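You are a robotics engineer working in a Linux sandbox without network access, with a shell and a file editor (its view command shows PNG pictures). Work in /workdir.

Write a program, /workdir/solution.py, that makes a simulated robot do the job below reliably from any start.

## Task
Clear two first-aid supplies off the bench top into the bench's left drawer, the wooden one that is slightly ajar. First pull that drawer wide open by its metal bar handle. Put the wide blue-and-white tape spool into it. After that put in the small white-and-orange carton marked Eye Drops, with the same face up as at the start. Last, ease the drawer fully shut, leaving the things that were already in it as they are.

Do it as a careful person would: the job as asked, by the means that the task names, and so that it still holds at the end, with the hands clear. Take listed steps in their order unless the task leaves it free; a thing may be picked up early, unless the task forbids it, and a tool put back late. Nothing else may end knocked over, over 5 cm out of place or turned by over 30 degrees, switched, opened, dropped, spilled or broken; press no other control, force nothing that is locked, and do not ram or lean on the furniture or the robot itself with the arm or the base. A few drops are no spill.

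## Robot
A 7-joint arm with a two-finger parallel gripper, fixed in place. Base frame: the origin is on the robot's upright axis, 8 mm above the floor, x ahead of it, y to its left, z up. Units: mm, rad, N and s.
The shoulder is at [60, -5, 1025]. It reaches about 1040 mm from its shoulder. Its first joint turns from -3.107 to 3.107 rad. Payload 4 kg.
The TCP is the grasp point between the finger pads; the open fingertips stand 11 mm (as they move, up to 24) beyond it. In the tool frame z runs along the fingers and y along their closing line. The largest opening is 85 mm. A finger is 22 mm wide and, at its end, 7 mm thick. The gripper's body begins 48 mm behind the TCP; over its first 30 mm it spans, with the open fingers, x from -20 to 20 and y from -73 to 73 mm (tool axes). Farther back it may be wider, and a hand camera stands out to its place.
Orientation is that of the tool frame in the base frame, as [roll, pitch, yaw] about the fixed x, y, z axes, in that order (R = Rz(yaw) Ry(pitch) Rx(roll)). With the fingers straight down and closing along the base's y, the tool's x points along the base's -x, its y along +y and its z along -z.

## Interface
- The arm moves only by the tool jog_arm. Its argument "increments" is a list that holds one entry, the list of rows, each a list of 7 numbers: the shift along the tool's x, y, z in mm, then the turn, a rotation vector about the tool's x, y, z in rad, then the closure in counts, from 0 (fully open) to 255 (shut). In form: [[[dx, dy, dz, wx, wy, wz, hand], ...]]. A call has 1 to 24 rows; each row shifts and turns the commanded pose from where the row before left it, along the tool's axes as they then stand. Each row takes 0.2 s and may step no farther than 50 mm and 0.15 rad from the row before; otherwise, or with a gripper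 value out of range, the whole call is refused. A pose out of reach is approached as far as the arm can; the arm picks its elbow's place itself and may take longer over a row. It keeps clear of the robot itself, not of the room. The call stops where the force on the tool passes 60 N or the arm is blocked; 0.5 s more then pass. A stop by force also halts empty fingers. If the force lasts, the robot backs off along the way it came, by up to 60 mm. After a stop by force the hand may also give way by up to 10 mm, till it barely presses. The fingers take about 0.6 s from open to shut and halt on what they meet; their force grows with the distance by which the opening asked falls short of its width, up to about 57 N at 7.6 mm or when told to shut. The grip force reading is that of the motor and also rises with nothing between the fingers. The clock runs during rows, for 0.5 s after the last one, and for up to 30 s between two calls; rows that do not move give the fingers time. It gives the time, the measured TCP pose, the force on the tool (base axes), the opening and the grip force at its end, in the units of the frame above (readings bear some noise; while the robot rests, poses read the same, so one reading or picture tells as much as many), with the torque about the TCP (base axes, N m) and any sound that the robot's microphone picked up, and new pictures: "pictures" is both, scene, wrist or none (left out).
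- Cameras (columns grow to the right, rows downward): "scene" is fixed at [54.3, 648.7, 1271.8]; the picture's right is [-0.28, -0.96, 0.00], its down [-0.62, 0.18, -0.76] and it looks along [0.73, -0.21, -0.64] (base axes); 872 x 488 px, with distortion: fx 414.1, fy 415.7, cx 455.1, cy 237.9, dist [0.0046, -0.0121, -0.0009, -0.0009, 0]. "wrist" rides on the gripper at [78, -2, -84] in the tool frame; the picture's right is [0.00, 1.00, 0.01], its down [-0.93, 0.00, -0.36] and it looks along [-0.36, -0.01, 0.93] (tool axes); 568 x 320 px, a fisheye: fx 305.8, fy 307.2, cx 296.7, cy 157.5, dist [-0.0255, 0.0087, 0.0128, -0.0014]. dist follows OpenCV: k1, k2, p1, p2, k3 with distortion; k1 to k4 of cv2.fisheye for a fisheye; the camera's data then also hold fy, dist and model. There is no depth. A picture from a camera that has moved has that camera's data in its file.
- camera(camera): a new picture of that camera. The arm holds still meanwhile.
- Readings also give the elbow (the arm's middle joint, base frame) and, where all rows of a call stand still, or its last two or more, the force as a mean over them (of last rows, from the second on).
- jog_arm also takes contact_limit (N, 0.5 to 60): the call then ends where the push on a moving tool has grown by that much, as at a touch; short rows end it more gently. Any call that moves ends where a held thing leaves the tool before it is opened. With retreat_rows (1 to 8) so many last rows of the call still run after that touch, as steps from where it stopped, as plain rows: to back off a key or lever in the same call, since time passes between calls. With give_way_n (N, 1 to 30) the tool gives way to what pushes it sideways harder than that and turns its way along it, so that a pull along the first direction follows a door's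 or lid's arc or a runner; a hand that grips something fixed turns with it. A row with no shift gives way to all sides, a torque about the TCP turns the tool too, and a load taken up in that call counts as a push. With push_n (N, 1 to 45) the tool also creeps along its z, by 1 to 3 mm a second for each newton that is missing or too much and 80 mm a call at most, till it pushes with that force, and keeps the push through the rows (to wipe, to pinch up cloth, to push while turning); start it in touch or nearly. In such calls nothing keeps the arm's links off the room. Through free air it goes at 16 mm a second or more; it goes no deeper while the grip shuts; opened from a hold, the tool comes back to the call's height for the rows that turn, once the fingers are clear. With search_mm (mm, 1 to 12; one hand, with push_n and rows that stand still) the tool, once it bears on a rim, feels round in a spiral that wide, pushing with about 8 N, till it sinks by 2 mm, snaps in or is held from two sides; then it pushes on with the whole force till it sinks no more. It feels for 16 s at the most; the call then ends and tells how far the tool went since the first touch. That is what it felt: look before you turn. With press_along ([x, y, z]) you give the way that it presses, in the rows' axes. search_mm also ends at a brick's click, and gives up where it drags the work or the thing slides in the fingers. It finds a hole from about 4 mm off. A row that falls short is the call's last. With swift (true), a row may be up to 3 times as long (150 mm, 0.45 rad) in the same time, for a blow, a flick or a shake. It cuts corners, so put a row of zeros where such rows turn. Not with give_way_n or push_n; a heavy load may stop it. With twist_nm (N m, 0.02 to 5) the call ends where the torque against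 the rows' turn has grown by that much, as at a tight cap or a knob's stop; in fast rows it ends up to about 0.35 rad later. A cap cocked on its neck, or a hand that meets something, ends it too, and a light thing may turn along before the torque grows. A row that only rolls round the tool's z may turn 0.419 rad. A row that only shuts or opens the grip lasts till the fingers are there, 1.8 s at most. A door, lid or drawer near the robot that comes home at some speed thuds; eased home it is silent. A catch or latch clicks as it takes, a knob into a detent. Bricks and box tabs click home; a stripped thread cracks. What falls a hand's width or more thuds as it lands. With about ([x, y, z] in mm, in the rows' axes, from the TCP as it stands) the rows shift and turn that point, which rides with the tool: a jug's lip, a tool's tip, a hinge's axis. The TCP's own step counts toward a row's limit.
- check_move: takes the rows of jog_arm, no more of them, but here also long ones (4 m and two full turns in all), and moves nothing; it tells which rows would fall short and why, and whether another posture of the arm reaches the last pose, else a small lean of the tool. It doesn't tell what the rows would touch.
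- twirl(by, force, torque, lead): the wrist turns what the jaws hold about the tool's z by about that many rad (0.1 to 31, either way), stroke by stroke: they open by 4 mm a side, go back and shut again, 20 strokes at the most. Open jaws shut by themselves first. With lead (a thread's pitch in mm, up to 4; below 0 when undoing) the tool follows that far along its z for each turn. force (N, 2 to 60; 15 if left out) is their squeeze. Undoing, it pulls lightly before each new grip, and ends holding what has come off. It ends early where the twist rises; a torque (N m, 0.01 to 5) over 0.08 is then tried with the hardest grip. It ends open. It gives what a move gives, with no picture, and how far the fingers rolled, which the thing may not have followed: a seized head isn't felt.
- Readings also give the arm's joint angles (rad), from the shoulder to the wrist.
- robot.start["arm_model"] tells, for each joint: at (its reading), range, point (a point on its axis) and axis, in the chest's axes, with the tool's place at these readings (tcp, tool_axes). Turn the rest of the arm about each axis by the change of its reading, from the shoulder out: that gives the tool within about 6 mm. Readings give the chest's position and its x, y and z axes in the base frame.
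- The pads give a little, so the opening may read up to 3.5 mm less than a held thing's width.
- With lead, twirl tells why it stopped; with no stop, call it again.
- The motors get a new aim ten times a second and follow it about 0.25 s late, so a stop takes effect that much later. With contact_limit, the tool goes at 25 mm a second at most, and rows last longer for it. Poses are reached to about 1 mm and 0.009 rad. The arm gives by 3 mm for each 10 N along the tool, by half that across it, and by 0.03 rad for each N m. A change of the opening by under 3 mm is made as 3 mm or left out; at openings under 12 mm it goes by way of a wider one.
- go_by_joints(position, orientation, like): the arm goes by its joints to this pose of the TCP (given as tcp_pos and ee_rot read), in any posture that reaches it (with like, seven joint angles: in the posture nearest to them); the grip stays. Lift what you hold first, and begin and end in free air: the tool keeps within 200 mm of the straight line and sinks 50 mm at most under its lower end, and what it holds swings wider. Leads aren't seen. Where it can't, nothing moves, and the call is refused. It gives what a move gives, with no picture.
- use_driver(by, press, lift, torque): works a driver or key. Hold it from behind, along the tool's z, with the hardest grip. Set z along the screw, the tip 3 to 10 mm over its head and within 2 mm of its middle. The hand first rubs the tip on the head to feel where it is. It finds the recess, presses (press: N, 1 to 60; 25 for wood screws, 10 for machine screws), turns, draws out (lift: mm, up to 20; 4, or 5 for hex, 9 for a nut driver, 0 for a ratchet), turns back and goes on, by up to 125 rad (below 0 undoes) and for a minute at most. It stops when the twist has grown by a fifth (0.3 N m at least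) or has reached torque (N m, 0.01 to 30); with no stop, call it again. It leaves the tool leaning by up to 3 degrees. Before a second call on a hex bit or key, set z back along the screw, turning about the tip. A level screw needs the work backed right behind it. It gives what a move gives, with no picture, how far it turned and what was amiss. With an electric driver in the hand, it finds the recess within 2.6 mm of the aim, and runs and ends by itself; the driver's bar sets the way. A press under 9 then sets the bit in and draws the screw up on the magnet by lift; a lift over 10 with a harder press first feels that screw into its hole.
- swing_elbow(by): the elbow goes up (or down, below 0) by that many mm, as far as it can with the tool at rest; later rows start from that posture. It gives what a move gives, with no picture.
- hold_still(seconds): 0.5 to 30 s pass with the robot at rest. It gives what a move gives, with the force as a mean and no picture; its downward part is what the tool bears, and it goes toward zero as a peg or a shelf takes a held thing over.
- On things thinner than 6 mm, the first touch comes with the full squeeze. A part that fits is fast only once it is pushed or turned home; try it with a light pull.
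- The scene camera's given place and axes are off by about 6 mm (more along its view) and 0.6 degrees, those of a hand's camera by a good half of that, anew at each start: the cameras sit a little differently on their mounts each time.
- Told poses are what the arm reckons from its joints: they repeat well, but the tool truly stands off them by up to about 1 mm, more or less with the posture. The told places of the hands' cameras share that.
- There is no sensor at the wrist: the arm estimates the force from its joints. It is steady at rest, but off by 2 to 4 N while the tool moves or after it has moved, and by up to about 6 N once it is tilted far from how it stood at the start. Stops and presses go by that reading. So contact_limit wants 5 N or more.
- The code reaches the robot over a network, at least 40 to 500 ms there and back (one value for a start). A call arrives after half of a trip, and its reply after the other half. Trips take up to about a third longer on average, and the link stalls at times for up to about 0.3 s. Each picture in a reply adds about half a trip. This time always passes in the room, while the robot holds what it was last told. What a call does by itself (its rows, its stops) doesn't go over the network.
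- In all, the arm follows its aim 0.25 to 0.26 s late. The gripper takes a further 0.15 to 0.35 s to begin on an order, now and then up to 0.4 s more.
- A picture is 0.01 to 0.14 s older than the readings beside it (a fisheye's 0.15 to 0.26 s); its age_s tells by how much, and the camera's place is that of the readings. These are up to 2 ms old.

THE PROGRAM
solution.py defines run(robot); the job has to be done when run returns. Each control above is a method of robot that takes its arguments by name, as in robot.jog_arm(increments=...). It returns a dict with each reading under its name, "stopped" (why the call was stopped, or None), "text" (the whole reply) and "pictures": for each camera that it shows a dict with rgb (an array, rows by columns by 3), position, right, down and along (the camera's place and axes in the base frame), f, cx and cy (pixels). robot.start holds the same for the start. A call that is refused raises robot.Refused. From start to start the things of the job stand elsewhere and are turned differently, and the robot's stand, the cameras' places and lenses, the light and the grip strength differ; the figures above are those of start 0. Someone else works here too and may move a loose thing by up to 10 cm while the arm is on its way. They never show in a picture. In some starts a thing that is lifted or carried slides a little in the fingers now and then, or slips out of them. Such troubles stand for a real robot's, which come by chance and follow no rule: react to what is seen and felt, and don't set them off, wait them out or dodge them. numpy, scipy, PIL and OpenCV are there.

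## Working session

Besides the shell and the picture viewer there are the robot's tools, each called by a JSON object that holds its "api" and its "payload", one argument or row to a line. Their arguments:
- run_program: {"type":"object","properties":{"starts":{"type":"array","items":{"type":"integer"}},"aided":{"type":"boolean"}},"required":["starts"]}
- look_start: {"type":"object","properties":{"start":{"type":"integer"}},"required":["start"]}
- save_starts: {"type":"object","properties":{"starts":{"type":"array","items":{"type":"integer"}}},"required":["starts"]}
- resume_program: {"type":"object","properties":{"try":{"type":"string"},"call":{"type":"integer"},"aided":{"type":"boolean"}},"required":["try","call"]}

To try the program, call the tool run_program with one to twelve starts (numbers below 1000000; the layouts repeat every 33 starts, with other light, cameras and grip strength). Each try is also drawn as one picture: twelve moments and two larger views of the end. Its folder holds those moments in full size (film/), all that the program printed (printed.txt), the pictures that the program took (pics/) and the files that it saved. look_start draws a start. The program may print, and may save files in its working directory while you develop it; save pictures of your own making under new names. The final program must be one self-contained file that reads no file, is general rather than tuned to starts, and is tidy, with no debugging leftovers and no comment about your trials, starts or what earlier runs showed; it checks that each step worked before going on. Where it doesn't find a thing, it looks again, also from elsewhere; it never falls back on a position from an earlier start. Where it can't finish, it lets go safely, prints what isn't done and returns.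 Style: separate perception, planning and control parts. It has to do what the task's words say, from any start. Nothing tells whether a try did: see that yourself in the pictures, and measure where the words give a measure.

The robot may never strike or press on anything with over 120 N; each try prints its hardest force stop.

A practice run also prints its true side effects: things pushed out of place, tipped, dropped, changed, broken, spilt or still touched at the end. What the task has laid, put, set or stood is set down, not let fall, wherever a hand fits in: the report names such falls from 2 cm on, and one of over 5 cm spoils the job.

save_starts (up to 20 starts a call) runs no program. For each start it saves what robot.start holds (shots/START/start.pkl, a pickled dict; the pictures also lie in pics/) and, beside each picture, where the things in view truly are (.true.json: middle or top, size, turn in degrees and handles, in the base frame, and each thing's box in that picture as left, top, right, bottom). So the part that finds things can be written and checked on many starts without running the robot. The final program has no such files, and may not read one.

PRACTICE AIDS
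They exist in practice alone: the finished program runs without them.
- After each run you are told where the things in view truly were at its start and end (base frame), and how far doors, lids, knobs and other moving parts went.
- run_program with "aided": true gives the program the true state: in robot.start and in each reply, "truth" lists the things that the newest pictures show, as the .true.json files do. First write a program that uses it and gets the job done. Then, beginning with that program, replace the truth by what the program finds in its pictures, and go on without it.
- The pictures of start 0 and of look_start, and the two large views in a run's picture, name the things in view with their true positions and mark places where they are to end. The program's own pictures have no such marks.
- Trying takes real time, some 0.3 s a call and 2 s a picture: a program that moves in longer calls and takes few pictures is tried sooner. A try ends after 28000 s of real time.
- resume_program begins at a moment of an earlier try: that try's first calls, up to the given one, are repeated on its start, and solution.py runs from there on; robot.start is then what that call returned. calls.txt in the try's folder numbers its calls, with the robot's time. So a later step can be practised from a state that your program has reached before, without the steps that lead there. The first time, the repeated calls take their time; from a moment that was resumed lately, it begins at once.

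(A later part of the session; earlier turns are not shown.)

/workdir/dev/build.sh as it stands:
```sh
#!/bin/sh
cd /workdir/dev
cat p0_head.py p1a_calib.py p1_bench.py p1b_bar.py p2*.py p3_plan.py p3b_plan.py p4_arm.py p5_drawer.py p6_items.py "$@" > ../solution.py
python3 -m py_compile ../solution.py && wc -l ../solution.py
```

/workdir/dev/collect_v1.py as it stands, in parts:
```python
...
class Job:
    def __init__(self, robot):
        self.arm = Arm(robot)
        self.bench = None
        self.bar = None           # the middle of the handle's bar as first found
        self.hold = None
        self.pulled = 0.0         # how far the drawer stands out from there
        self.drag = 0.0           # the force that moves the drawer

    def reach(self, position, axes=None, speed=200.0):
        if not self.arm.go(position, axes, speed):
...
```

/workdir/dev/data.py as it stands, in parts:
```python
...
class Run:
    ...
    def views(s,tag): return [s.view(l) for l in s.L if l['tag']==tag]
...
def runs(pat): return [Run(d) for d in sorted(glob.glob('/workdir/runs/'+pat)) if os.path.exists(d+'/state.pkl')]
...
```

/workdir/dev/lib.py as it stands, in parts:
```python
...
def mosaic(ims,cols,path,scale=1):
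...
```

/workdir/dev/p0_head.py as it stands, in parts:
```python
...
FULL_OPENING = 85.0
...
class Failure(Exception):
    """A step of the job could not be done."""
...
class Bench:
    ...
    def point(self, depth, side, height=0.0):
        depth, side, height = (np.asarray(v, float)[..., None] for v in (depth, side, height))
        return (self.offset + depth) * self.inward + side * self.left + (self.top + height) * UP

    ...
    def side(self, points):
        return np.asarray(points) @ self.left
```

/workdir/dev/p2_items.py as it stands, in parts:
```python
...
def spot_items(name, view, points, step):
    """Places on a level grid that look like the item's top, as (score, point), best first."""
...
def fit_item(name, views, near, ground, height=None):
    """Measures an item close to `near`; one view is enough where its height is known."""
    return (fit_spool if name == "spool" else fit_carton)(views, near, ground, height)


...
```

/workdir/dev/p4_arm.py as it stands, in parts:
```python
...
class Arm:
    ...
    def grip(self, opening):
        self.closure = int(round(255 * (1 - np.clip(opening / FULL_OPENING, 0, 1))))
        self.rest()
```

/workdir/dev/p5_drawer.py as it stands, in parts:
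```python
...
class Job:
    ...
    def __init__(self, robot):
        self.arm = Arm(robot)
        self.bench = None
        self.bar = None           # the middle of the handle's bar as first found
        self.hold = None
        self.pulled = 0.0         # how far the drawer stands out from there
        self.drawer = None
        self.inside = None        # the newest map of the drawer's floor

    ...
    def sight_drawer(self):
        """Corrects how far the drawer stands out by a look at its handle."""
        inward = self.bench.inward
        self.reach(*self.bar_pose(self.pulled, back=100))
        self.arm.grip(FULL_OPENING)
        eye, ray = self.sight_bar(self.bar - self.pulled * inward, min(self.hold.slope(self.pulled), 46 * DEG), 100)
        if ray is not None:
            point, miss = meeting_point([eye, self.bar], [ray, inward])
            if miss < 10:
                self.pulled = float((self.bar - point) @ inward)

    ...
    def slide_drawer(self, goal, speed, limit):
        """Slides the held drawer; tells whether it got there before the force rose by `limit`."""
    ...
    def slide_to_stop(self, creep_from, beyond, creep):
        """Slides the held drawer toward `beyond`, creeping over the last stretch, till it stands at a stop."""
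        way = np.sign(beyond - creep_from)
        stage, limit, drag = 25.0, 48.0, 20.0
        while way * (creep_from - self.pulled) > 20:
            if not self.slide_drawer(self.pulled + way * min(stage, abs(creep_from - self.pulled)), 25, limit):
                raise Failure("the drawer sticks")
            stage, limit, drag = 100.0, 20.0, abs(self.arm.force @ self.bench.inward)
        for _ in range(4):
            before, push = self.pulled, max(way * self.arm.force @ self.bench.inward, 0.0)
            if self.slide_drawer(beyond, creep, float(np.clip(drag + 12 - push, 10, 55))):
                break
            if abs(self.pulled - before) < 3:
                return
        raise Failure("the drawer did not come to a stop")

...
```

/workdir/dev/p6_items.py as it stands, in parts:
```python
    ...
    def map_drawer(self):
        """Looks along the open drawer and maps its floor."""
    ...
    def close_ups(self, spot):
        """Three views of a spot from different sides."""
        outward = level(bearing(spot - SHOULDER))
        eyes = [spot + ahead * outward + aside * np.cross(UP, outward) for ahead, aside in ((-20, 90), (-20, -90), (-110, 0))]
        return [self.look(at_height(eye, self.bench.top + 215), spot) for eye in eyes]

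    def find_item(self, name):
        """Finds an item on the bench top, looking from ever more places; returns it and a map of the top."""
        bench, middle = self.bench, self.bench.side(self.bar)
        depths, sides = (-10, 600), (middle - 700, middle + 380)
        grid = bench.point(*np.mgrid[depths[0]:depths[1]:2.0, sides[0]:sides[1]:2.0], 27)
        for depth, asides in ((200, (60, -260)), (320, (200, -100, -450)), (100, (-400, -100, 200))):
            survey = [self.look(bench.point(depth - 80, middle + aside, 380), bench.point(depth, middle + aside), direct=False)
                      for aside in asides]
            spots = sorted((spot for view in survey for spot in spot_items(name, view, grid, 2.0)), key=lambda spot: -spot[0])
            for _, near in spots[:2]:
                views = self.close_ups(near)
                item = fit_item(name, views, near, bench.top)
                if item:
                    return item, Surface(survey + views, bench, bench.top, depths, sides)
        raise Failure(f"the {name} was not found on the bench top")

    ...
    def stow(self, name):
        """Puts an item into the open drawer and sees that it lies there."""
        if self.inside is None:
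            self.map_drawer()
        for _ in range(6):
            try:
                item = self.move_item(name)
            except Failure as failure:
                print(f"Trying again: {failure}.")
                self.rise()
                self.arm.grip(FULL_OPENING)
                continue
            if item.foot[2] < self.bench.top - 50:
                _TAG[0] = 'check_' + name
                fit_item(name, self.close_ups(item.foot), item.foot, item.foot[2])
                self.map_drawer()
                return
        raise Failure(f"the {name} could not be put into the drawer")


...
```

```bash
cd /workdir/runs; f() { sed 's/q \[[^]]*\]//; s/\([0-9]\.[0-9][0-9]\)[0-9]*/\1/g' | grep -v "^   pic\|>> carry\|<< carry None" | cut -c1-170; }
echo 8; grep -B22 -A8 "FAIL carry" 019_start8/trace.txt | f; echo 12; grep -B6 -A8 "FAIL carry" 019_start12/trace.txt | f;  grep fit_spool 019_start12/trace.txt | f; echo 5; grep "fit_carton" 019_start5/trace.txt | f; echo 2; sed -n '/>> shut_drawer/,$p' 019_start2/trace.txt | grep "contact\|FAIL\|meeting" | f; grep "fit_spool" 019_start2/trace.txt | f
```

```text
8
<< plan_place Place(foot=array([566.8, 122.6, 587.4]), heading=(0.29), margin=24.0)
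>> pick_up
    jog 5  t 125.8 [811.8, -258.7, 854.7] F [-5.1, 0.3, -0.6] w 85.2 0.1   
    jog 1  t 127.4 [812.3, -259.3, 832.0] F [-1.2, 0.3, 0.9] w 85.2 0.1   
    jog 1  t 128.3 [812.2, -259.3, 831.9] F [-1.3, 0.1, 0.8] w 85.2 0.0   
<< fit_spool Item(name='spool', foot=array([ 816.5, -260.5, 752.9]), yaw=0.0, length=(41.0), width=(41.0), height=(27.60))
    jog 1  t 129.9 [812.2, -259.3, 832.0] F [-1.2, 0.2, 0.8] w 65.3 0.1   
    jog 10 {'contact_limit': 8} t 132.5 [811.9, -259.2, 782.8] F [-1.4, 0.7, 0.1] w 65.3 0.1   
>> close_on
    jog 1  t 133.9 [811.7, -259.3, 782.6] F [-1.4, 0.9, 0.1] w 40.0 0.0   
    jog 1  t 135.2 [811.7, -259.3, 782.6] F [-1.5, 0.8, 0.1] w 44.9 0.2   
    jog 1  t 136.3 [811.7, -259.3, 782.7] F [-1.4, 1.1, 0.3] w 39.6 25.0   
<< close_on None
    jog 4  t 137.8 [812.1, -258.8, 833.2] F [-2.2, 0.4, -2.2] w 39.6 24.8   
HELD tape spool [-0.8  0.8 14.9] tilt 0 [40.0, 40.0, 27.0]
<< pick_up None
    jog 12  t 141.7 [601.6, 11.9, 835.1] F [-3.2, 1.5, -0.3] w 48.0 0.0   
<< FAIL carry the item slipped out of the fingers
<< FAIL move_item the item slipped out of the fingers
    jog 1  t 142.5 [601.6, 11.9, 835.1] F [-3.1, 1.4, -0.3] w 37.6 0.0  stopped in row 1: the held thing left the tool ['heard: thud']
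    jog 1  t 143.4 [601.8, 11.7, 852.8] F [-1.5, -0.1, 0.0] w 37.6 0.1   
    jog 1  t 144.9 [601.5, 11.8, 853.0] F [-2.1, 0.0, 0.1] w 85.2 0.1   
>> move_item
>> find_item
    jog 8  t 147.2 [842.8, 127.6, 1019.4] F [-4.1, -1.2, -0.3] w 85.2 0.1   
12
    jog 1  t 141.1 [633.5, -76.7, 740.8] F [0.3, 0.1, 1.9] w 42.3 0.1   
    jog 1  t 142.5 [633.5, -76.7, 740.9] F [0.2, 0.3, 1.9] w 46.5 0.1   
    jog 1  t 144.2 [633.5, -76.7, 740.9] F [0.3, 0.0, 1.8] w 41.6 15.5   
<< close_on None
    jog 4  t 147.3 [631.6, -77.4, 789.9] F [-0.2, -0.4, 0.2] w 39.5 0.1  stopped in row 4: the held thing left the tool 
<< FAIL carry the item slipped out of the fingers
<< FAIL pick_up the item slipped out of the fingers
<< FAIL move_item the item slipped out of the fingers
    jog 1  t 148.7 [631.6, -77.5, 789.9] F [0.1, -0.5, 0.2] w 39.5 0.1  stopped in row 1: the held thing left the tool 
    jog 1  t 149.9 [631.5, -77.5, 813.8] F [0.6, 0.2, 0.8] w 39.5 0.1   
    jog 1  t 152.5 [631.4, -77.3, 814.0] F [0.3, 0.0, 0.5] w 84.7 0.0   
>> move_item
>> find_item
<< fit_spool Item(name='spool', foot=array([632.6, -77.2, 713.1]), yaw=0.0, length=(42.6), width=(42.6), height=(24.60))
<< fit_spool Item(name='spool', foot=array([632.3, -77.7, 713.1]), yaw=0.0, length=(42.4), width=(42.4), height=(24.60))
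<< fit_spool Item(name='spool', foot=array([624.4, -75.6, 713.1]), yaw=0.0, length=(42.6), width=(42.6), height=(24.39))
<< fit_spool Item(name='spool', foot=array([623.8, -76.3, 713.1]), yaw=0.0, length=(42.4), width=(42.4), height=(24.39))
<< fit_spool Item(name='spool', foot=array([606. , 197.6, 556.5]), yaw=0.0, length=(43.2), width=(43.2), height=(22.60))
5
<< fit_carton Item(name='carton', foot=array([ 893.2, -172.2, 646.4]), yaw=(1.87), length=(52.65), width=(29.8), height=(29.0))
<< fit_carton Item(name='carton', foot=array([ 893.5, -172.2, 646.4]), yaw=(1.87), length=(52.05), width=(29.95), height=(29.0))
<< fit_carton Item(name='carton', foot=array([755.2, -67.3, 646.4]), yaw=(2.38), length=(52.95), width=(30.1), height=(29.0))
<< fit_carton None
<< fit_carton Item(name='carton', foot=array([ 792. , -117. , 646.4]), yaw=(2.38), length=(52.95), width=(30.25), height=(29.0))
<< fit_carton Item(name='carton', foot=array([ 791.5, -116.8, 646.4]), yaw=(2.38), length=(52.05), width=(29.8), height=(29.0))
<< fit_carton Item(name='carton', foot=array([ 533. , -232.6, 504.2]), yaw=(2.39), length=(53.55), width=(30.70), height=(26.0))
2
    jog 7 {'contact_limit': 12} t 284.7 [476.7, 63.4, 648.6] F [0.8, -2.5, 0.5] w 28.0 0.0   
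    jog 5 {'contact_limit': 48.0} t 287.5 [483.7, 56.6, 649.6] F [-22.0, 13.1, 12.0] w 10.0 76.2   
    jog 20 {'contact_limit': 20.0} t 292.0 [556.0, -11.4, 649.1] F [-22.4, 13.0, 8.7] w 10.0 75.6   
    jog 20 {'contact_limit': 20.0} t 296.6 [628.1, -79.7, 647.1] F [-20.7, 12.7, 5.0] w 10.0 76.2   
    jog 20 {'contact_limit': 20.0} t 301.1 [700.6, -148.4, 645.9] F [-21.1, 12.0, 1.2] w 10.0 75.7   
    jog 5 {'contact_limit': 20.0} t 302.7 [718.4, -165.2, 645.9] F [-20.0, 12.0, -1.0] w 10.0 75.5   
    jog 24 {'contact_limit': 12.0} t 308.1 [728.4, -174.4, 645.8] F [-20.7, 10.2, 0.2] w 10.0 75.8   
    jog 24 {'contact_limit': 12.0} t 312.4 [732.7, -178.6, 645.6] F [0.1, -4.2, 3.6] w 10.0 75.7  stopped in row 19: TOUCH 
    jog 24 {'contact_limit': 34.8} t 317.7 [732.7, -178.7, 645.7] F [-25.2, 13.4, 10.8] w 10.0 76.0   
    jog 19 {'contact_limit': 34.8} t 322.1 [735.6, -180.3, 643.5] F [-37.7, 25.1, 12.7] w 10.0 75.2   
<< FAIL slide_to_stop the drawer did not come to a stop
<< meeting_point (array([ 736.6, -179.9, 642.2]), 0.21)
    jog 7 {'contact_limit': 12} t 334.3 [731.4, -176.1, 647.5] F [0.7, -1.6, 1.7] w 28.4 0.1   
    jog 24 {'contact_limit': 32.0} t 341.5 [731.4, -176.2, 647.5] F [-2.4, -0.7, 2.1] w 10.0 75.3  stopped in row 24: TOUCH 
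<< fit_spool None
<< fit_spool Item(name='spool', foot=array([ 684.9, -297.8, 750.7]), yaw=0.0, length=(44.0), width=(44.0), height=(25.20))
<< fit_spool Item(name='spool', foot=array([ 684.7, -297.8, 750.7]), yaw=0.0, length=(44.4), width=(44.4), height=(25.20))
<< fit_spool Item(name='spool', foot=array([ 596.8, -152.8, 588.3]), yaw=0.0, length=(46.0), width=(46.0), height=(21.60))
```

```bash
cd /workdir/dev; cat > t_tr.py <<'E'
from data import *
import sys
for d in sorted(glob.glob('/workdir/runs/'+sys.argv[1])):
    L=pickle.load(open(d+'/log.pkl','rb')); last={}
    for k,l in enumerate(L):
        for t in l['truth'] or []:
            n=t['name']
            if n in('tape spool','eye drop carton'):
                c=np.array(t['centre']); held=l['tag']=='held'
                if n in last and not held and not last[n][1] and np.linalg.norm(c-last[n][0])>4: print(os.path.basename(d),n,'moved',last[n][0],'->',c,'yaw',last[n][2],t['yaw'],'tilt',t['tilt'],'pics',last[n][3],k,l['tag'],l['st']['time_s'],l['st']['tcp_pos'])
                last[n]=(c,held,t['yaw'],k)
E
python3 t_tr.py '019*'
```

```text
019_start2 tape spool moved [ 597. -154.  600.] -> [ 853. -395.  600.] yaw 146.0 146.0 tilt 0 pics 61 62 sight_bar 329.6 [683.1, -112.8, 700.7]
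019_start2 eye drop carton moved [ 526. -241.  603.] -> [ 781. -483.  603.] yaw 137.0 137.0 tilt 0 pics 61 62 sight_bar 329.6 [683.1, -112.8, 700.7]
019_start5 eye drop carton moved [755. -67. 662.] -> [ 792. -116.  662.] yaw 137.0 137.0 tilt 0 pics 57 58 pick_up 280.0 [755.4, -67.5, 726.4]
```

```bash
cd /workdir/dev; grep -B14 "fit_spool None" ../runs/019_start2/trace.txt | grep pic; grep -B14 "fit_spool None" ../runs/019_start7/trace.txt | grep pic; python3 - <<'E'
import sys; sys.path.insert(0,'/workdir/dev')
from data import *
r=runs('019_start2')[0]; V=r.views('find_item')
r7=runs('019_start7')[0]; W=r7.views('check_spool')
mosaic([v.rgb for v in V[:6]+W[:3]],3,'b.png',1)
print([(t['centre']) for l in r.L if l['tag']=='find_item' for t in l['truth'] if t['name']=='tape spool'][:8])
B=r.bench; m=B.side(r.bar); grid=B.point(*np.mgrid[-10:600:2.,m-700:m+380:2.],27)
print(sorted((s for v in V[:2] for s in spot_items('spool',v,grid,2.)),key=lambda s:-s[0]))
E
```

```text
   pic 17 find_item wrist
   pic 18 find_item wrist
   pic 19 find_item wrist
   pic 20 find_item wrist
   pic 21 find_item wrist
   pic 27 check_spool wrist
   pic 28 check_spool wrist
   pic 29 check_spool wrist
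[[685.0, -298.0, 764.0], [685.0, -298.0, 764.0], [685.0, -298.0, 764.0], [685.0, -298.0, 764.0], [685.0, -298.0, 764.0], [685.0, -298.0, 764.0], [685.0, -298.0, 764.0], [685.0, -298.0, 764.0]]
[(np.float32(0.565801), array([1104.6, -454.9,  777.7]))]
```

View /workdir/pics/b.png

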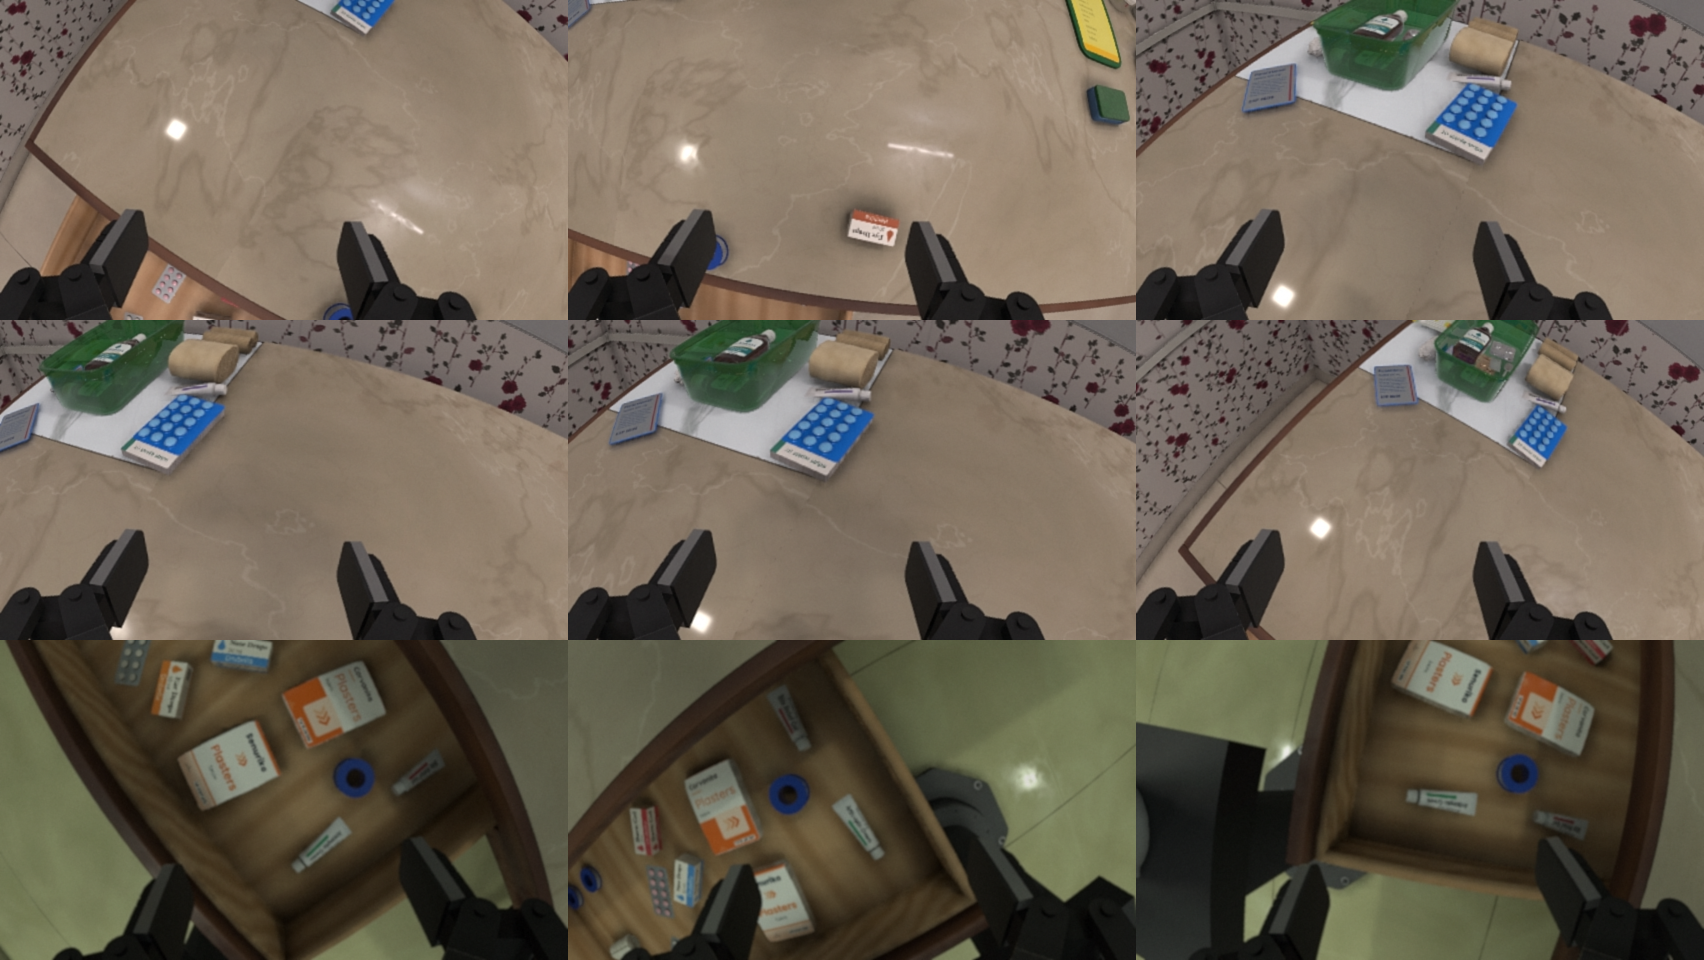

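```bash
cd /workdir/dev && python3 - <<'E'
s=open('p6_items.py').read()
s=s.replace("((200, (60, -260)), (320, (200, -100, -450)), (100, (-400, -100, 200)))","((180, (100, -100, -300)), (320, (-450, -150, 150)), (60, (220, 0, -220, -440)))")
s=s.replace("fit_item(name, self.close_ups(item.foot), item.foot, item.foot[2])","fit_item(name, self.close_ups(item.foot), item.foot, item.foot[2], item.height)")
s=s.replace('''                self.arm.grip(FULL_OPENING)
                continue
''','''                self.arm.grip(FULL_OPENING)
                if 'not found' in str(failure):
                    self.map_drawer()
                    return
                continue
''')
open('p6_items.py','w').write(s)
s=open('p5_drawer.py').read()
a=s.index("        stage, limit, drag = 25.0"); b=s.index('        raise Failure("the drawer did not come to a stop")')
s=s[:a]+'''        against = way * self.bench.inward
        stage, limit = 35.0, 55.0
        while way * (creep_from - self.pulled) > 15:
            if not self.slide_drawer(self.pulled + way * min(stage, abs(creep_from - self.pulled)), 25, limit):
                raise Failure("the drawer sticks")
            stage, limit, self.drag = 100.0, 20.0, max(self.arm.force @ against, 0.0)
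        for _ in range(12):
            before, push = self.pulled, max(self.arm.force @ against, 0.0)
            limit = float(np.clip(self.drag + 12 - push, 8, 55))
            free = self.slide_drawer(before + way * 4.5 * creep, creep, limit)
            if way * (self.pulled - before) < 1.5 and (not free or self.arm.force @ against > self.drag + 8):
                return
            if way * (self.pulled - beyond) > 0:
                break
'''+s[b:]
s=s.replace('''        self.drawer = None
''','''        self.drag = 0.0           # the force that moves the drawer
        self.drawer = None
''')
open('p5_drawer.py','w').write(s)
E
./build.sh hooks.py
```

```text
1356 ../solution.py
```

{"api": "run_program", "payload": {
  "starts": [13,14,15,16,17,18,19,20,23,24,25,26],
  "aided": true
}}

```text
start 13: the program ran to its end; ended at 343 s after 228 calls; force stops 0; side effects: none; picture: runs/020_start13/film.png
truly, at the start (base frame, mm): left bench drawer middle [837.0, -61.0, 577.0], slid to 41.6 (shut 0.0, open 343.0); tape spool middle [793.0, 39.0, 718.0], turned -22.0 degrees; eye drop carton middle [830.0, -95.0, 720.0], turned 152.0 degrees
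truly, at the end (base frame, mm): left bench drawer middle [869.0, -88.0, 577.0], slid to 0.0 (shut 0.0, open 343.0)
truly, parts that move: left bench drawer slides from 0 (shut) to 343 (open) mm: 41.6 at the start, 0 to 342.9 on the way, 0 at the end

start 14: the program ran to its end; ended at 385 s after 267 calls; force stops 0; side effects: none; picture: runs/020_start14/film.png
truly, at the start (base frame, mm): left bench drawer middle [750.0, 426.0, 630.0], slid to 41.5 (shut 0.0, open 342.0); tape spool middle [885.0, 448.0, 781.0], turned 130.0 degrees; eye drop carton middle [736.0, 197.0, 783.0], turned -21.0 degrees
truly, at the end (base frame, mm): left bench drawer middle [792.0, 426.0, 630.0], slid to 0.0 (shut 0.0, open 342.0)
truly, parts that move: left bench drawer slides from 0 (shut) to 342 (open) mm: 41.5 at the start, 0 to 342.4 on the way, 0 at the end; right bench drawer slides from 0 (shut) to 342 (open) mm: 0 at the start, 0 to 0 on the way, 0 at the end

start 15: the program ran to its end; ended at 418 s after 304 calls; force stops 0; side effects: none; picture: runs/020_start15/film.png
truly, at the start (base frame, mm): left bench drawer middle [809.0, -229.0, 602.0], slid to 43.1 (shut 0.0, open 356.0); tape spool middle [691.0, -175.0, 747.0], turned 138.0 degrees; eye drop carton middle [607.0, -404.0, 749.0], turned 155.0 degrees
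truly, at the end (base frame, mm): left bench drawer middle [838.0, -260.0, 602.0], slid to 0.5 (shut 0.0, open 356.0)
truly, parts that move: left bench drawer slides from 0 (shut) to 356 (open) mm: 43.1 at the start, 0.4 to 355.9 on the way, 0.5 at the end; right bench drawer slides from 0 (shut) to 356 (open) mm: 0 at the start, 0 to 0 on the way, 0 at the end
Trying again: the carton is no longer where it was seen.
Trying again: the carton is no longer where it was seen.
Trying again: the carton is no longer where it was seen.

start 16: the program ran to its end; ended at 332 s after 230 calls; force stops 0; side effects: eye drops broken; picture: runs/020_start16/film.png
truly, at the start (base frame, mm): left bench drawer middle [893.0, -101.0, 643.0], slid to 41.2 (shut 0.0, open 340.0); tape spool middle [685.0, -212.0, 798.0], turned 23.0 degrees; eye drop carton middle [769.0, -339.0, 800.0], turned 55.0 degrees
truly, at the end (base frame, mm): left bench drawer middle [925.0, -127.0, 643.0], slid to 0.0 (shut 0.0, open 340.0)
truly, parts that move: left bench drawer slides from 0 (shut) to 340 (open) mm: 41.2 at the start, -0 to 340.2 on the way, 0 at the end; right bench drawer slides from 0 (shut) to 340 (open) mm: 0 at the start, 0 to 0 on the way, 0 at the end

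start 17: the program ran to its end; ended at 346 s after 280 calls; force stops 0; side effects: eye drops broken; picture: runs/020_start17/film.png
truly, at the start (base frame, mm): left bench drawer middle [844.0, 57.0, 596.0], slid to 37.7 (shut 0.0, open 311.0); tape spool middle [831.0, -208.0, 740.0], turned -111.0 degrees; eye drop carton middle [736.0, -138.0, 742.0], turned -136.0 degrees
truly, at the end (base frame, mm): left bench drawer middle [872.0, 31.0, 596.0], slid to 0.0 (shut 0.0, open 311.0)
truly, parts that move: left bench drawer slides from 0 (shut) to 311 (open) mm: 37.7 at the start, 0 to 311.1 on the way, 0 at the end; right bench drawer slides from 0 (shut) to 311 (open) mm: 0 at the start, 0 to 0 on the way, 0 at the end
Trying again: the carton is no longer where it was seen.
Trying again: the item slipped out of the fingers.

start 18: the program ran to its end; ended at 324 s after 255 calls; force stops 0; side effects: eye drops broken; picture: runs/020_start18/film.png
truly, at the start (base frame, mm): left bench drawer middle [356.0, -779.0, 544.0], slid to 37.3 (shut 0.0, open 308.0); tape spool middle [444.0, -707.0, 673.0], turned -119.0 degrees; eye drop carton middle [76.0, -751.0, 674.0], turned 54.0 degrees
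truly, at the end (base frame, mm): left bench drawer middle [354.0, -816.0, 544.0], slid to 0.1 (shut 0.0, open 308.0)
truly, parts that move: left bench drawer slides from 0 (shut) to 308 (open) mm: 37.3 at the start, 0.1 to 307.6 on the way, 0.1 at the end; right bench drawer slides from 0 (shut) to 308 (open) mm: 0 at the start, 0 to 0 on the way, 0 at the end
Trying again: the item slipped out of the fingers.

start 19: the program ran to its end; ended at 358 s after 254 calls; force stops 0; side effects: none; picture: runs/020_start19/film.png
truly, at the start (base frame, mm): left bench drawer middle [895.0, 83.0, 589.0], slid to 42.7 (shut 0.0, open 353.0); tape spool middle [747.0, -225.0, 729.0], turned -93.0 degrees; eye drop carton middle [633.0, -123.0, 731.0], turned 51.0 degrees
truly, at the end (base frame, mm): left bench drawer middle [927.0, 55.0, 589.0], slid to 0.0 (shut 0.0, open 353.0)
truly, parts that move: left bench drawer slides from 0 (shut) to 353 (open) mm: 42.7 at the start, 0 to 352.5 on the way, 0 at the end; right bench drawer slides from 0 (shut) to 353 (open) mm: 0 at the start, 0 to 0 on the way, 0 at the end
Trying again: the carton is no longer where it was seen.

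start 20: the program ran to its end; ended at 442 s after 255 calls; force stops 0; side effects: none; picture: runs/020_start20/film.png
truly, at the start (base frame, mm): left bench drawer middle [806.0, -284.0, 511.0], slid to 37.3 (shut 0.0, open 308.0); tape spool middle [747.0, -161.0, 634.0], turned 96.0 degrees; eye drop carton middle [768.0, -283.0, 635.0], turned -84.0 degrees
truly, at the end (base frame, mm): left bench drawer middle [834.0, -309.0, 511.0], slid to 0.0 (shut 0.0, open 308.0)
truly, parts that move: left bench drawer slides from 0 (shut) to 308 (open) mm: 37.3 at the start, 0 to 307.6 on the way, 0 at the end
Trying again: the item slipped out of the fingers.

start 23: the program ran to its end; ended at 323 s after 227 calls; force stops 0; side effects: none; picture: runs/020_start23/film.png
truly, at the start (base frame, mm): left bench drawer middle [185.0, 846.0, 594.0], slid to 42.3 (shut 0.0, open 349.0); tape spool middle [61.0, 861.0, 740.0], turned -52.0 degrees; eye drop carton middle [205.0, 794.0, 740.0], turned -79.0 degrees
truly, at the end (base frame, mm): left bench drawer middle [188.0, 887.0, 594.0], slid to 0.6 (shut 0.0, open 349.0)
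truly, parts that move: left bench drawer slides from 0 (shut) to 349 (open) mm: 42.3 at the start, 0.1 to 349.1 on the way, 0.6 at the end
Trying again: the hand did not get to [-54.0, 500.0, 825.0].

start 24: the program ran to its end; ended at 330 s after 249 calls; force stops 0; side effects: none; picture: runs/020_start24/film.png
truly, at the start (base frame, mm): left bench drawer middle [799.0, 352.0, 557.0], slid to 38.9 (shut 0.0, open 321.0); tape spool middle [721.0, 101.0, 690.0], turned -150.0 degrees; eye drop carton middle [848.0, 148.0, 693.0], turned 31.0 degrees
truly, at the end (base frame, mm): left bench drawer middle [837.0, 348.0, 557.0], slid to 0.0 (shut 0.0, open 321.0)
truly, parts that move: left bench drawer slides from 0 (shut) to 321 (open) mm: 38.9 at the start, 0 to 321 on the way, 0 at the end; right bench drawer slides from 0 (shut) to 321 (open) mm: 0 at the start, 0 to 0 on the way, 0 at the end

start 25: the program ran to its end; ended at 379 s after 223 calls; force stops 0; side effects: none; picture: runs/020_start25/film.png
truly, at the start (base frame, mm): left bench drawer middle [866.0, -280.0, 616.0], slid to 38.2 (shut 0.0, open 315.0); tape spool middle [692.0, -485.0, 763.0], turned 7.0 degrees; eye drop carton middle [762.0, -297.0, 764.0], turned 95.0 degrees
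truly, at the end (base frame, mm): left bench drawer middle [893.0, -307.0, 616.0], slid to 0.0 (shut 0.0, open 315.0)
truly, parts that move: left bench drawer slides from 0 (shut) to 315 (open) mm: 38.2 at the start, 0 to 315.2 on the way, 0 at the end; right bench drawer slides from 0 (shut) to 315 (open) mm: 0 at the start, 0 to 0 on the way, 0 at the end

start 26: the program ran to its end; ended at 293 s after 227 calls; force stops 0; side effects: none; picture: runs/020_start26/film.png
truly, at the start (base frame, mm): left bench drawer middle [296.0, -783.0, 575.0], slid to 36.9 (shut 0.0, open 305.0); tape spool middle [83.0, -876.0, 712.0], turned -178.0 degrees; eye drop carton middle [39.0, -716.0, 713.0], turned 48.0 degrees
truly, at the end (base frame, mm): left bench drawer middle [293.0, -819.0, 575.0], slid to 0.0 (shut 0.0, open 305.0)
truly, parts that move: left bench drawer slides from 0 (shut) to 305 (open) mm: 36.9 at the start, 0 to 304.5 on the way, 0 at the end; right bench drawer slides from 0 (shut) to 305 (open) mm: 0 at the start, 0 to 0 on the way, 0 at the end
```

```bash
cd /workdir/dev && python3 rep.py 020; python3 t_tr.py '020*'; df -h /workdir | tail -1
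```

```text
020_start13 | lean8 m20 sq19.2 | lean16 m27 sq16.8 slid0/tilt0 shut-2.3
020_start14 | lean48 m52 sq19.2 slid2/tilt0 lean0 m17 sq18.4 slid1/tilt0 | lean4 m24 sq11.3 slid0/tilt0 shut-2.3
020_start15 | lean0 m23 sq18.5 slid1/tilt0 | lean0 m18 fit_carton=None [FAIL pick_up the carton is no longer where it was seen] lean0 m18 [FAIL pick_up the carton is no longer where it was seen] lean0 m18 [FAIL pick_up the carton is no longer where it was seen] lean0 m18 sq14.8 slid1/tilt1 shut-12.5
020_start16 | lean0 m24 sq19.1 slid1/tilt0 | lean16 m31 CRACK@234.3 sq7.2 slid6/tilt5 shut-2.2
020_start17 | lean20 m16 sq21.3 slid0/tilt0 | lean0 m15 fit_carton=None [FAIL pick_up the carton is no longer where it was seen] lean20 m11 sq45.6 CRACK@227.5 [stopped in row 4: the held thing left the tool ['heard: crack']@227.5] [FAIL carry the item slipped out of the fingers] [FAIL pick_up the item slipped out of the fingers] lean20 m13 sq9.5 slid1/tilt1 shut-5.3
020_start18 | lean20 m13 sq23.7 slid0/tilt0 | lean12 m14 sq54.1 CRACK@200.2 [stopped in row 3: the held thing left the tool ['heard: crack']@200.2] [FAIL carry the item slipped out of the fingers] [FAIL pick_up the item slipped out of the fingers] lean12 m14 sq10.7 slid1/tilt0 shut-2.1
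020_start19 | lean4 m21 sq17.7 slid1/tilt0 | lean0 m22 fit_carton=None [FAIL pick_up the carton is no longer where it was seen] lean0 m21 sq11.6 slid2/tilt1 shut-5.1
020_start20 | lean0 m19 sq17.5 slid3/tilt0 | lean12 m20 sq12.6 [stopped in row 1: the held thing left the tool @279.9] [FAIL carry the item slipped out of the fingers] [FAIL pick_up the item slipped out of the fingers] lean16 m20 sq8.7 slid2/tilt1 THUD@432.8 shut-2.9
020_start23 | [stopped in row 1: the arm was blocked (arm near the robot's body) @97.3] [FAIL find_item the hand did not get to [-54.0, 500.0, 825.0]] lean28 m14 sq16.6 slid0/tilt0 | lean20 m23 sq9.9 slid5/tilt2 shut-5.1
020_start24 | lean0 m22 sq17.8 slid1/tilt0 | fit_carton=None fit_carton=None lean12 m25 sq22.2 slid0/tilt0 shut0.2
020_start25 | lean20 m11 sq9.4 slid2/tilt0 | lean12 m19 sq15.3 slid1/tilt1 shut-4.2
020_start26 | lean32 m14 sq22.4 slid2/tilt0 | lean4 m16 sq20.5 slid2/tilt0 shut-1.0
020_start13 tape spool moved [793.  39. 718.] -> [619. 234. 562.] yaw -22.0 -5.0 tilt 0 pics 19 31 map_drawer 184.4 [429.4, -62.1, 750.1]
020_start15 eye drop carton moved [ 607. -404.  749.] -> [ 540. -411.  749.] yaw 155.0 155.0 tilt 0 pics 41 42 pick_up 217.4 [607.6, -406.0, 808.3]
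020_start17 eye drop carton moved [ 736. -138.  742.] -> [ 812. -146.  742.] yaw -136.0 -140.0 tilt 0 pics 41 42 pick_up 191.2 [736.8, -136.8, 802.9]
020_start19 eye drop carton moved [ 633. -123.  731.] -> [ 554. -100.  731.] yaw 51.0 52.0 tilt 0 pics 41 42 pick_up 214.8 [631.8, -122.0, 794.4]
020_start24 eye drop carton moved [848. 148. 693.] -> [787. 227. 693.] yaw 31.0 17.0 tilt 0 pics 39 40 find_item 199.8 [813.8, 53.4, 777.6]
/dev/vda        252G  3.4G   78G   5% /
```

```bash
cd /workdir/runs; f() { sed 's/q \[[^]]*\]//; s/\([0-9]\.[0-9][0-9]\)[0-9]*/\1/g; s/name=.carton., foot=array//' | grep -v "^   pic\|>> carry\|<< carry None\|plan_place" | cut -c1-170; }
for n in 16 17 18; do echo == $n; grep "fit_carton\|plan_grasp" 020_start$n/trace.txt | f | tail -n +2 | head -7;  grep -B9 -A4 "crack" 020_start$n/trace.txt | f; grep "HELD eye" 020_start$n/trace.txt | head -1; done; echo == 15; grep "fit_carton" 020_start15/trace.txt | f;  echo == 13; grep -A22 ">> set_down" 020_start13/trace.txt | f | head -14
```

```text
== 16
<< fit_carton Item(([ 768.9, -337.8, 781.3]), yaw=(0.95), length=(53.40), width=(30.1), height=(35.0))
<< plan_grasp (Grasp(turn=4.71, lean=(0.27), width=(53.40)), (5.67))
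<< fit_carton Item(([ 769.1, -338.3, 781.3]), yaw=(0.96), length=(52.95), width=(30.4), height=(35.0))
<< fit_carton Item(([599.4, 27.8, 613.1]), yaw=(1.70), length=(49.05), width=(30.85), height=(35.0))
    jog 1  t 223.8 [767.4, -335.3, 859.8] F [-2.1, -0.6, -1.0] w 85.1 0.1   
    jog 1  t 224.8 [767.3, -335.5, 860.1] F [-1.1, 0.5, -0.4] w 85.1 0.1   
<< fit_carton Item(([ 769.1, -338.3, 781.3]), yaw=(0.96), length=(52.95), width=(30.4), height=(35.0))
    jog 1  t 226.4 [767.3, -335.6, 859.9] F [-1.3, 0.4, -0.4] w 77.2 0.0   
    jog 11 {'contact_limit': 8} t 229.4 [766.7, -336.7, 809.4] F [-2.6, 0.2, 1.4] w 77.2 0.0   
>> close_on
    jog 1  t 230.8 [766.4, -336.7, 809.2] F [-2.6, -1.1, 1.2] w 53.5 0.4   
    jog 1  t 231.9 [766.4, -336.7, 809.1] F [-2.6, -1.1, 1.1] w 57.1 0.0   
    jog 1  t 234.3 [766.2, -336.4, 809.1] F [-3.0, 0.7, 0.6] w 50.8 0.2   ['heard: crack']
    jog 1  t 235.6 [766.3, -336.5, 809.1] F [-3.4, 0.7, 0.5] w 57.8 0.0   
    jog 1  t 236.8 [766.3, -336.5, 809.1] F [-3.3, 0.7, 0.3] w 49.2 0.1   
    jog 1  t 238.1 [766.3, -336.5, 809.1] F [-3.3, 0.8, 0.4] w 58.1 0.0   
    jog 1  t 239.3 [766.3, -336.4, 809.2] F [-3.2, 0.9, 0.6] w 48.5 7.2   
HELD eye drop carton [ 1.3  0.6 10.6] tilt 1 [54.0, 31.0, 32.0]
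== 17
<< fit_carton Item(([ 736.9, -137.4, 724. ]), yaw=(0.76), length=(53.25), width=(31.0), height=(31.0))
<< plan_grasp (Grasp(turn=0.0, lean=(0.0), width=(31.0)), (0.76))
<< fit_carton None
<< fit_carton Item(([ 812.5, -145.1, 724. ]), yaw=(0.70), length=(53.25), width=(31.75), height=(32.0))
<< plan_grasp (Grasp(turn=0.0, lean=(0.34), width=(31.75)), (0.70))
<< fit_carton Item(([ 812. , -144.6, 724. ]), yaw=(0.71), length=(53.55), width=(30.4), height=(32.0))
<< fit_carton Item(([ 814. , -145.8, 724. ]), yaw=(0.73), length=(53.25), width=(27.55), height=(31.0))
<< fit_carton Item(([ 812. , -144.6, 724. ]), yaw=(0.71), length=(53.55), width=(30.4), height=(32.0))
    jog 1  t 219.9 [808.7, -148.6, 805.7] F [-2.2, -1.4, -2.4] w 55.6 0.1   
    jog 11 {'contact_limit': 8} t 222.6 [809.0, -147.9, 755.4] F [-1.5, -1.1, -2.0] w 55.6 0.1   
>> close_on
    jog 1  t 223.8 [809.0, -147.8, 755.5] F [-1.9, -1.4, -2.8] w 31.6 0.1   
    jog 1  t 225.0 [809.0, -147.8, 755.6] F [-1.8, -1.6, -2.8] w 35.6 0.1   
    jog 1  t 226.0 [809.0, -147.8, 755.7] F [-2.0, -1.7, -2.6] w 30.0 45.6   
<< close_on None
    jog 4  t 227.5 [809.1, -148.0, 796.2] F [-2.8, -0.3, -1.5] w 28.8 0.0  stopped in row 4: the held thing left the tool ['heard: crack']
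<< FAIL carry the item slipped out of the fingers
HELD eye drop carton [-14.8   1.1  52.3] tilt 0 [54.0, 31.0, 31.0]
<< FAIL pick_up the item slipped out of the fingers
HELD eye drop carton [-14.8   1.1  52.3] tilt 0 [54.0, 31.0, 31.0]
== 18
<< fit_carton Item(([ 75.6, -752.1, 661.7]), yaw=(0.94), length=(48.75), width=(28.0), height=(24.0))
<< plan_grasp (Grasp(turn=3.14, lean=(0.20), width=(28.0)), (4.09))
<< fit_carton Item(([ 75.4, -750.4, 661.7]), yaw=(0.95), length=(48.75), width=(27.55), height=(24.0))
<< fit_carton Item(([ 76.3, -752.3, 661.7]), yaw=(0.94), length=(48.45), width=(23.8), height=(24.0))
<< plan_grasp (Grasp(turn=3.14, lean=(0.20), width=(23.8)), (4.09))
<< fit_carton Item(([ 76.1, -750.9, 661.7]), yaw=(0.95), length=(48.59), width=(23.5), height=(24.0))
<< fit_carton Item(([ 422. , -480. , 515.8]), yaw=(2.30), length=(49.5), width=(23.35), height=(24.0))
<< fit_carton Item(([ 75.4, -750.4, 661.7]), yaw=(0.95), length=(48.75), width=(27.55), height=(24.0))
    jog 1  t 193.0 [76.8, -750.3, 743.5] F [0.9, -1.0, 0.9] w 52.1 0.1   
    jog 11 {'contact_limit': 8} t 195.8 [77.4, -749.7, 692.2] F [0.4, -1.0, 1.2] w 52.1 0.1   
>> close_on
    jog 1  t 197.0 [77.3, -750.0, 693.0] F [0.3, -0.9, 1.3] w 27.9 0.4   
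    jog 1  t 198.0 [77.3, -749.9, 692.9] F [0.3, -0.8, 1.2] w 31.9 0.0   
    jog 1  t 199.2 [77.3, -749.9, 693.0] F [0.3, -0.7, 1.5] w 26.4 54.1   
<< close_on None
    jog 4  t 200.2 [76.7, -750.1, 722.0] F [0.9, -0.1, 1.4] w 25.6 0.1  stopped in row 3: the held thing left the tool ['heard: crack']
<< FAIL carry the item slipped out of the fingers
HELD eye drop carton [-9.3 -1.1 47.1] tilt 0 [48.0, 28.0, 26.0]
<< FAIL pick_up the item slipped out of the fingers
HELD eye drop carton [-9.3 -1.1 47.1] tilt 0 [48.0, 28.0, 26.0]
== 15
<< fit_carton Item(([ 608.4, -405.1, 730.4]), yaw=(2.68), length=(60.3), width=(34.45), height=(32.0))
<< fit_carton None
<< fit_carton Item(([ 541.5, -411.7, 730.4]), yaw=(2.68), length=(60.45), width=(34.45), height=(32.0))
<< fit_carton Item(([ 546.8, -407.4, 730.4]), yaw=(2.39), length=(61.35), width=(34.45), height=(32.0))
<< fit_carton Item(([ 541.4, -411.4, 730.4]), yaw=(2.69), length=(60.45), width=(35.05), height=(32.0))
<< fit_carton Item(([ 546.8, -407.5, 730.4]), yaw=(2.39), length=(61.5), width=(34.45), height=(32.0))
<< fit_carton Item(([ 541.5, -411.5, 730.4]), yaw=(2.68), length=(60.45), width=(34.89), height=(32.0))
<< fit_carton Item(([ 541.1, -411.3, 730.4]), yaw=(2.69), length=(59.84), width=(34.3), height=(32.0))
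<< fit_carton Item(([ 471. , -147.1, 572. ]), yaw=(0.20), length=(61.95), width=(34.59), height=(32.0))
== 13
>> set_down
    jog 7  t 154.8 [620.7, 233.9, 782.4] F [1.0, 1.4, 0.1] w 38.0 18.9   
    jog 6  t 157.1 [622.0, 233.8, 627.3] F [-0.8, 1.7, -0.5] w 38.0 18.7   
    jog 7 {'contact_limit': 8} t 159.6 [620.1, 233.9, 592.9] F [1.2, 0.7, 0.9] w 38.0 19.1   
    jog 19 {'contact_limit': 6} t 163.7 [620.4, 234.3, 576.9] F [-1.1, 0.7, 0.4] w 38.0 18.5  stopped in row 17: TOUCH 
    jog 1  t 164.8 [619.4, 233.9, 576.8] F [-1.4, 2.7, 0.9] w 47.2 0.2   
    jog 4  t 166.4 [619.2, 233.8, 621.0] F [-2.3, 1.6, 1.1] w 46.8 0.0   
    jog 6  t 168.3 [620.1, 234.0, 763.6] F [-1.1, 1.8, 0.7] w 46.8 0.0   
    jog 1  t 169.3 [619.6, 234.2, 802.2] F [-0.6, 1.7, 1.5] w 46.8 0.1   
    jog 1  t 170.8 [620.0, 234.3, 802.7] F [-0.5, 2.0, 1.9] w 84.8 0.0   
<< set_down None
<< move_item Item(name='spool', foot=array([622.4, 234.4, 547.8]), yaw=(0.34), length=(38.6), width=(38.6), height=(27.0))
    jog 4  t 172.5 [536.6, 288.3, 805.1] F [-0.2, 1.6, 0.2] w 85.2 0.0   
    jog 1  t 173.4 [536.9, 288.0, 804.6] F [-2.1, 1.1, 1.1] w 84.8 0.0   
```

```bash
cd /workdir/dev; cat > t_g.py <<'E'
import sys,glob,re,os
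for d in sorted(sum((glob.glob('/workdir/runs/'+a+'*') for a in sys.argv[2:]),[]),key=lambda d:int(d.split('start')[1])):
    L=open(d+'/trace.txt').read().split('\n'); full=None; on=False; tp=0; out=[]; rests=[]
    for i,l in enumerate(L):
        m=re.search(r'jog (\d+) .* t ([\d.]+) .* w ([\d.]+) ([\d.]+)',l) or re.search(r'(go_) .* t ([\d.]+) .* w ([\d.]+) ([\d.]+)',l)
        if l.startswith('<< plan_grasp'): w=float(re.search(r'width=\(?([\d.]+)',l).group(1))
        if l.startswith('<< fit_'): name=l[7:12]
        if l.startswith('<< take_handle') and not full: full=last.group(4)
        if l.startswith('>> close_on') and name==sys.argv[1][:5]:
            on=True; h=[x for x in L[i:] if x.startswith('HELD')]; out.append('\n    est %.1f %s:'%(w,h[0][h[0].rindex('['):] if h else ''))
        if l.startswith('<<'): on=False
        if m:
            t=float(m.group(2))
            if on: out.append('%s/%s(%.1fs)'%(m.group(3),m.group(4),t-tp))
            rests.append(t-tp); tp=t; last=m
    print(os.path.basename(d),'full',full,'mincall %.1f'%sorted(rests)[10],' '.join(out)[1:].strip())
E
python3 t_g.py carton 019 020; grep -n " 222.6 \| 225.0 " ../runs/020_start17/calls.txt;  grep -n " 195.8 " ../runs/020_start18/calls.txt; grep -n " 229.4 " ../runs/020_start16/calls.txt
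```

```text
019_start1 full 65.4 mincall 0.7 est 27.2 [49.0, 28.0, 25.0]: 27.6/6.1(1.2s) 31.2/0.0(1.1s) 27.6/19.1(1.2s)
019_start2 full 75.3 mincall 0.7 est 57.8 [58.0, 33.0, 31.0]: 57.6/0.5(1.4s) 61.6/0.0(1.1s) 57.2/8.4(1.2s)
019_start3 full 50.2 mincall 0.8 est 49.2 [50.0, 28.0, 27.0]: 49.6/1.7(1.3s) 53.6/0.1(1.3s) 49.2/10.7(1.3s)
019_start4 full 63.8 mincall 0.7 est 30.7 [54.0, 31.0, 28.0]: 30.8/1.5(1.1s) 34.4/0.1(1.2s) 30.4/8.3(1.2s)
019_start5 full 35.0 mincall 0.8 est 52.7 [52.0, 30.0, 28.0]: 52.4/0.1(1.2s) 57.2/0.0(1.0s) 52.0/8.7(1.4s) 
    est 30.2 [52.0, 30.0, 28.0]: 30.0/1.8(1.2s) 34.8/0.0(1.1s) 29.6/8.8(1.2s)
019_start6 full 45.2 mincall 0.8 est 29.8 [53.0, 30.0, 30.0]: 30.1/2.2(1.2s) 33.9/0.0(1.3s) 30.1/7.0(1.3s) 33.2/0.0(1.2s) 29.7/17.4(1.3s)
019_start7 full 36.3 mincall 0.8 est 55.5 [56.0, 32.0, 28.0]: 55.6/0.5(1.3s) 59.6/0.1(1.3s) 55.2/7.5(1.2s)
019_start8 full 94.6 mincall 0.9 
019_start9 full 32.8 mincall 1.0 est 32.5 [58.0, 33.0, 32.0]: 32.8/1.5(1.4s) 36.7/0.1(1.6s) 32.8/8.3(1.4s)
019_start10 full 53.1 mincall 0.9 est 27.6 [50.0, 28.0, 25.0]: 28.0/3.6(1.3s) 32.0/0.2(1.5s) 28.0/14.7(1.3s)
019_start11 full 44.7 mincall 1.0 est 29.8 [52.0, 30.0, 30.0]: 30.0/2.3(1.3s) 33.5/0.1(1.3s) 29.6/6.8(1.4s) 34.1/0.0(1.2s) 29.6/15.9(1.1s)
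019_start12 full 52.8 mincall 1.0 est 58.8 [59.0, 34.0, 30.0]: 58.8/0.0(1.8s) 62.6/0.0(1.6s) 58.4/7.7(2.1s)
020_start13 full 73.8 mincall 0.9 est 32.0 [55.0, 32.0, 29.0]: 32.0/0.1(1.4s) 36.0/0.1(1.3s) 31.2/6.5(1.4s) 36.0/0.2(1.3s) 31.2/16.8(1.2s)
020_start14 full 33.7 mincall 0.9 est 32.5 [56.0, 32.0, 30.0]: 32.3/0.2(1.3s) 36.4/0.0(1.3s) 32.1/4.2(1.2s) 36.4/0.0(1.4s) 31.6/11.3(1.1s)
020_start15 full 40.7 mincall 0.8 est 34.9 [60.0, 35.0, 30.0]: 34.3/0.8(1.3s) 39.6/0.0(1.2s) 34.3/5.7(1.1s) 38.7/0.0(1.3s) 34.1/14.8(1.3s)
020_start16 full 66.5 mincall 0.9 est 53.4 [54.0, 31.0, 32.0]: 53.5/0.4(1.4s) 57.1/0.0(1.1s) 50.8/0.2(2.4s) 57.8/0.0(1.3s) 49.2/0.1(1.2s) 58.1/0.0(1.3s) 48.5/7.2(1.2s)
020_start17 full 79.1 mincall 0.8 est 31.8 [54.0, 31.0, 31.0]: 31.6/0.1(1.2s) 35.6/0.1(1.2s) 30.0/45.6(1.0s) 
    est 27.6 [54.0, 31.0, 31.0]: 27.2/0.0(1.2s) 32.4/0.0(1.0s) 26.8/9.5(1.2s)
020_start18 full 95.7 mincall 0.8 est 28.0 [48.0, 28.0, 26.0]: 27.9/0.4(1.2s) 31.9/0.0(1.0s) 26.4/54.1(1.2s) 
    est 23.8 [48.0, 28.0, 26.0]: 23.6/0.3(1.2s) 27.6/0.1(0.9s) 23.2/10.7(1.2s)
020_start19 full 22.6 mincall 0.8 est 55.5 [55.0, 32.0, 28.0]: 55.2/0.1(1.3s) 59.1/0.0(1.2s) 54.9/6.1(1.1s) 59.1/0.0(1.2s) 54.3/11.6(1.5s)
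020_start20 full 66.1 mincall 1.1 est 53.1 [53.0, 30.0, 24.0]: 53.2/0.2(1.5s) 57.2/0.1(1.7s) 51.2/12.6(2.3s) 
    est 52.2 [53.0, 30.0, 24.0]: 52.4/0.1(1.6s) 56.4/0.1(1.5s) 51.2/8.7(1.6s)
020_start23 full 68.9 mincall 0.9 est 32.2 [57.0, 32.0, 29.0]: 32.0/3.7(1.3s) 36.9/0.0(1.1s) 32.0/9.9(1.3s)
020_start24 full 67.8 mincall 0.8 est 28.3 [51.0, 29.0, 29.0]: 28.8/6.8(1.5s) 31.9/0.0(1.0s) 28.5/22.2(1.1s)
020_start25 full 91.5 mincall 1.1 est 49.5 [49.0, 28.0, 29.0]: 49.6/0.7(1.6s) 53.2/0.1(1.6s) 48.4/15.3(2.3s)
020_start26 full 48.6 mincall 0.8 est 29.9 [52.0, 30.0, 28.0]: 29.6/0.7(1.2s) 34.4/0.0(1.0s) 29.2/5.9(1.3s) 34.0/0.1(1.0s) 28.8/20.5(1.4s)
186:186 222.6 s jog_arm
188:188 225.0 s jog_arm
161:161 195.8 s jog_arm
164:164 229.4 s jog_arm
```

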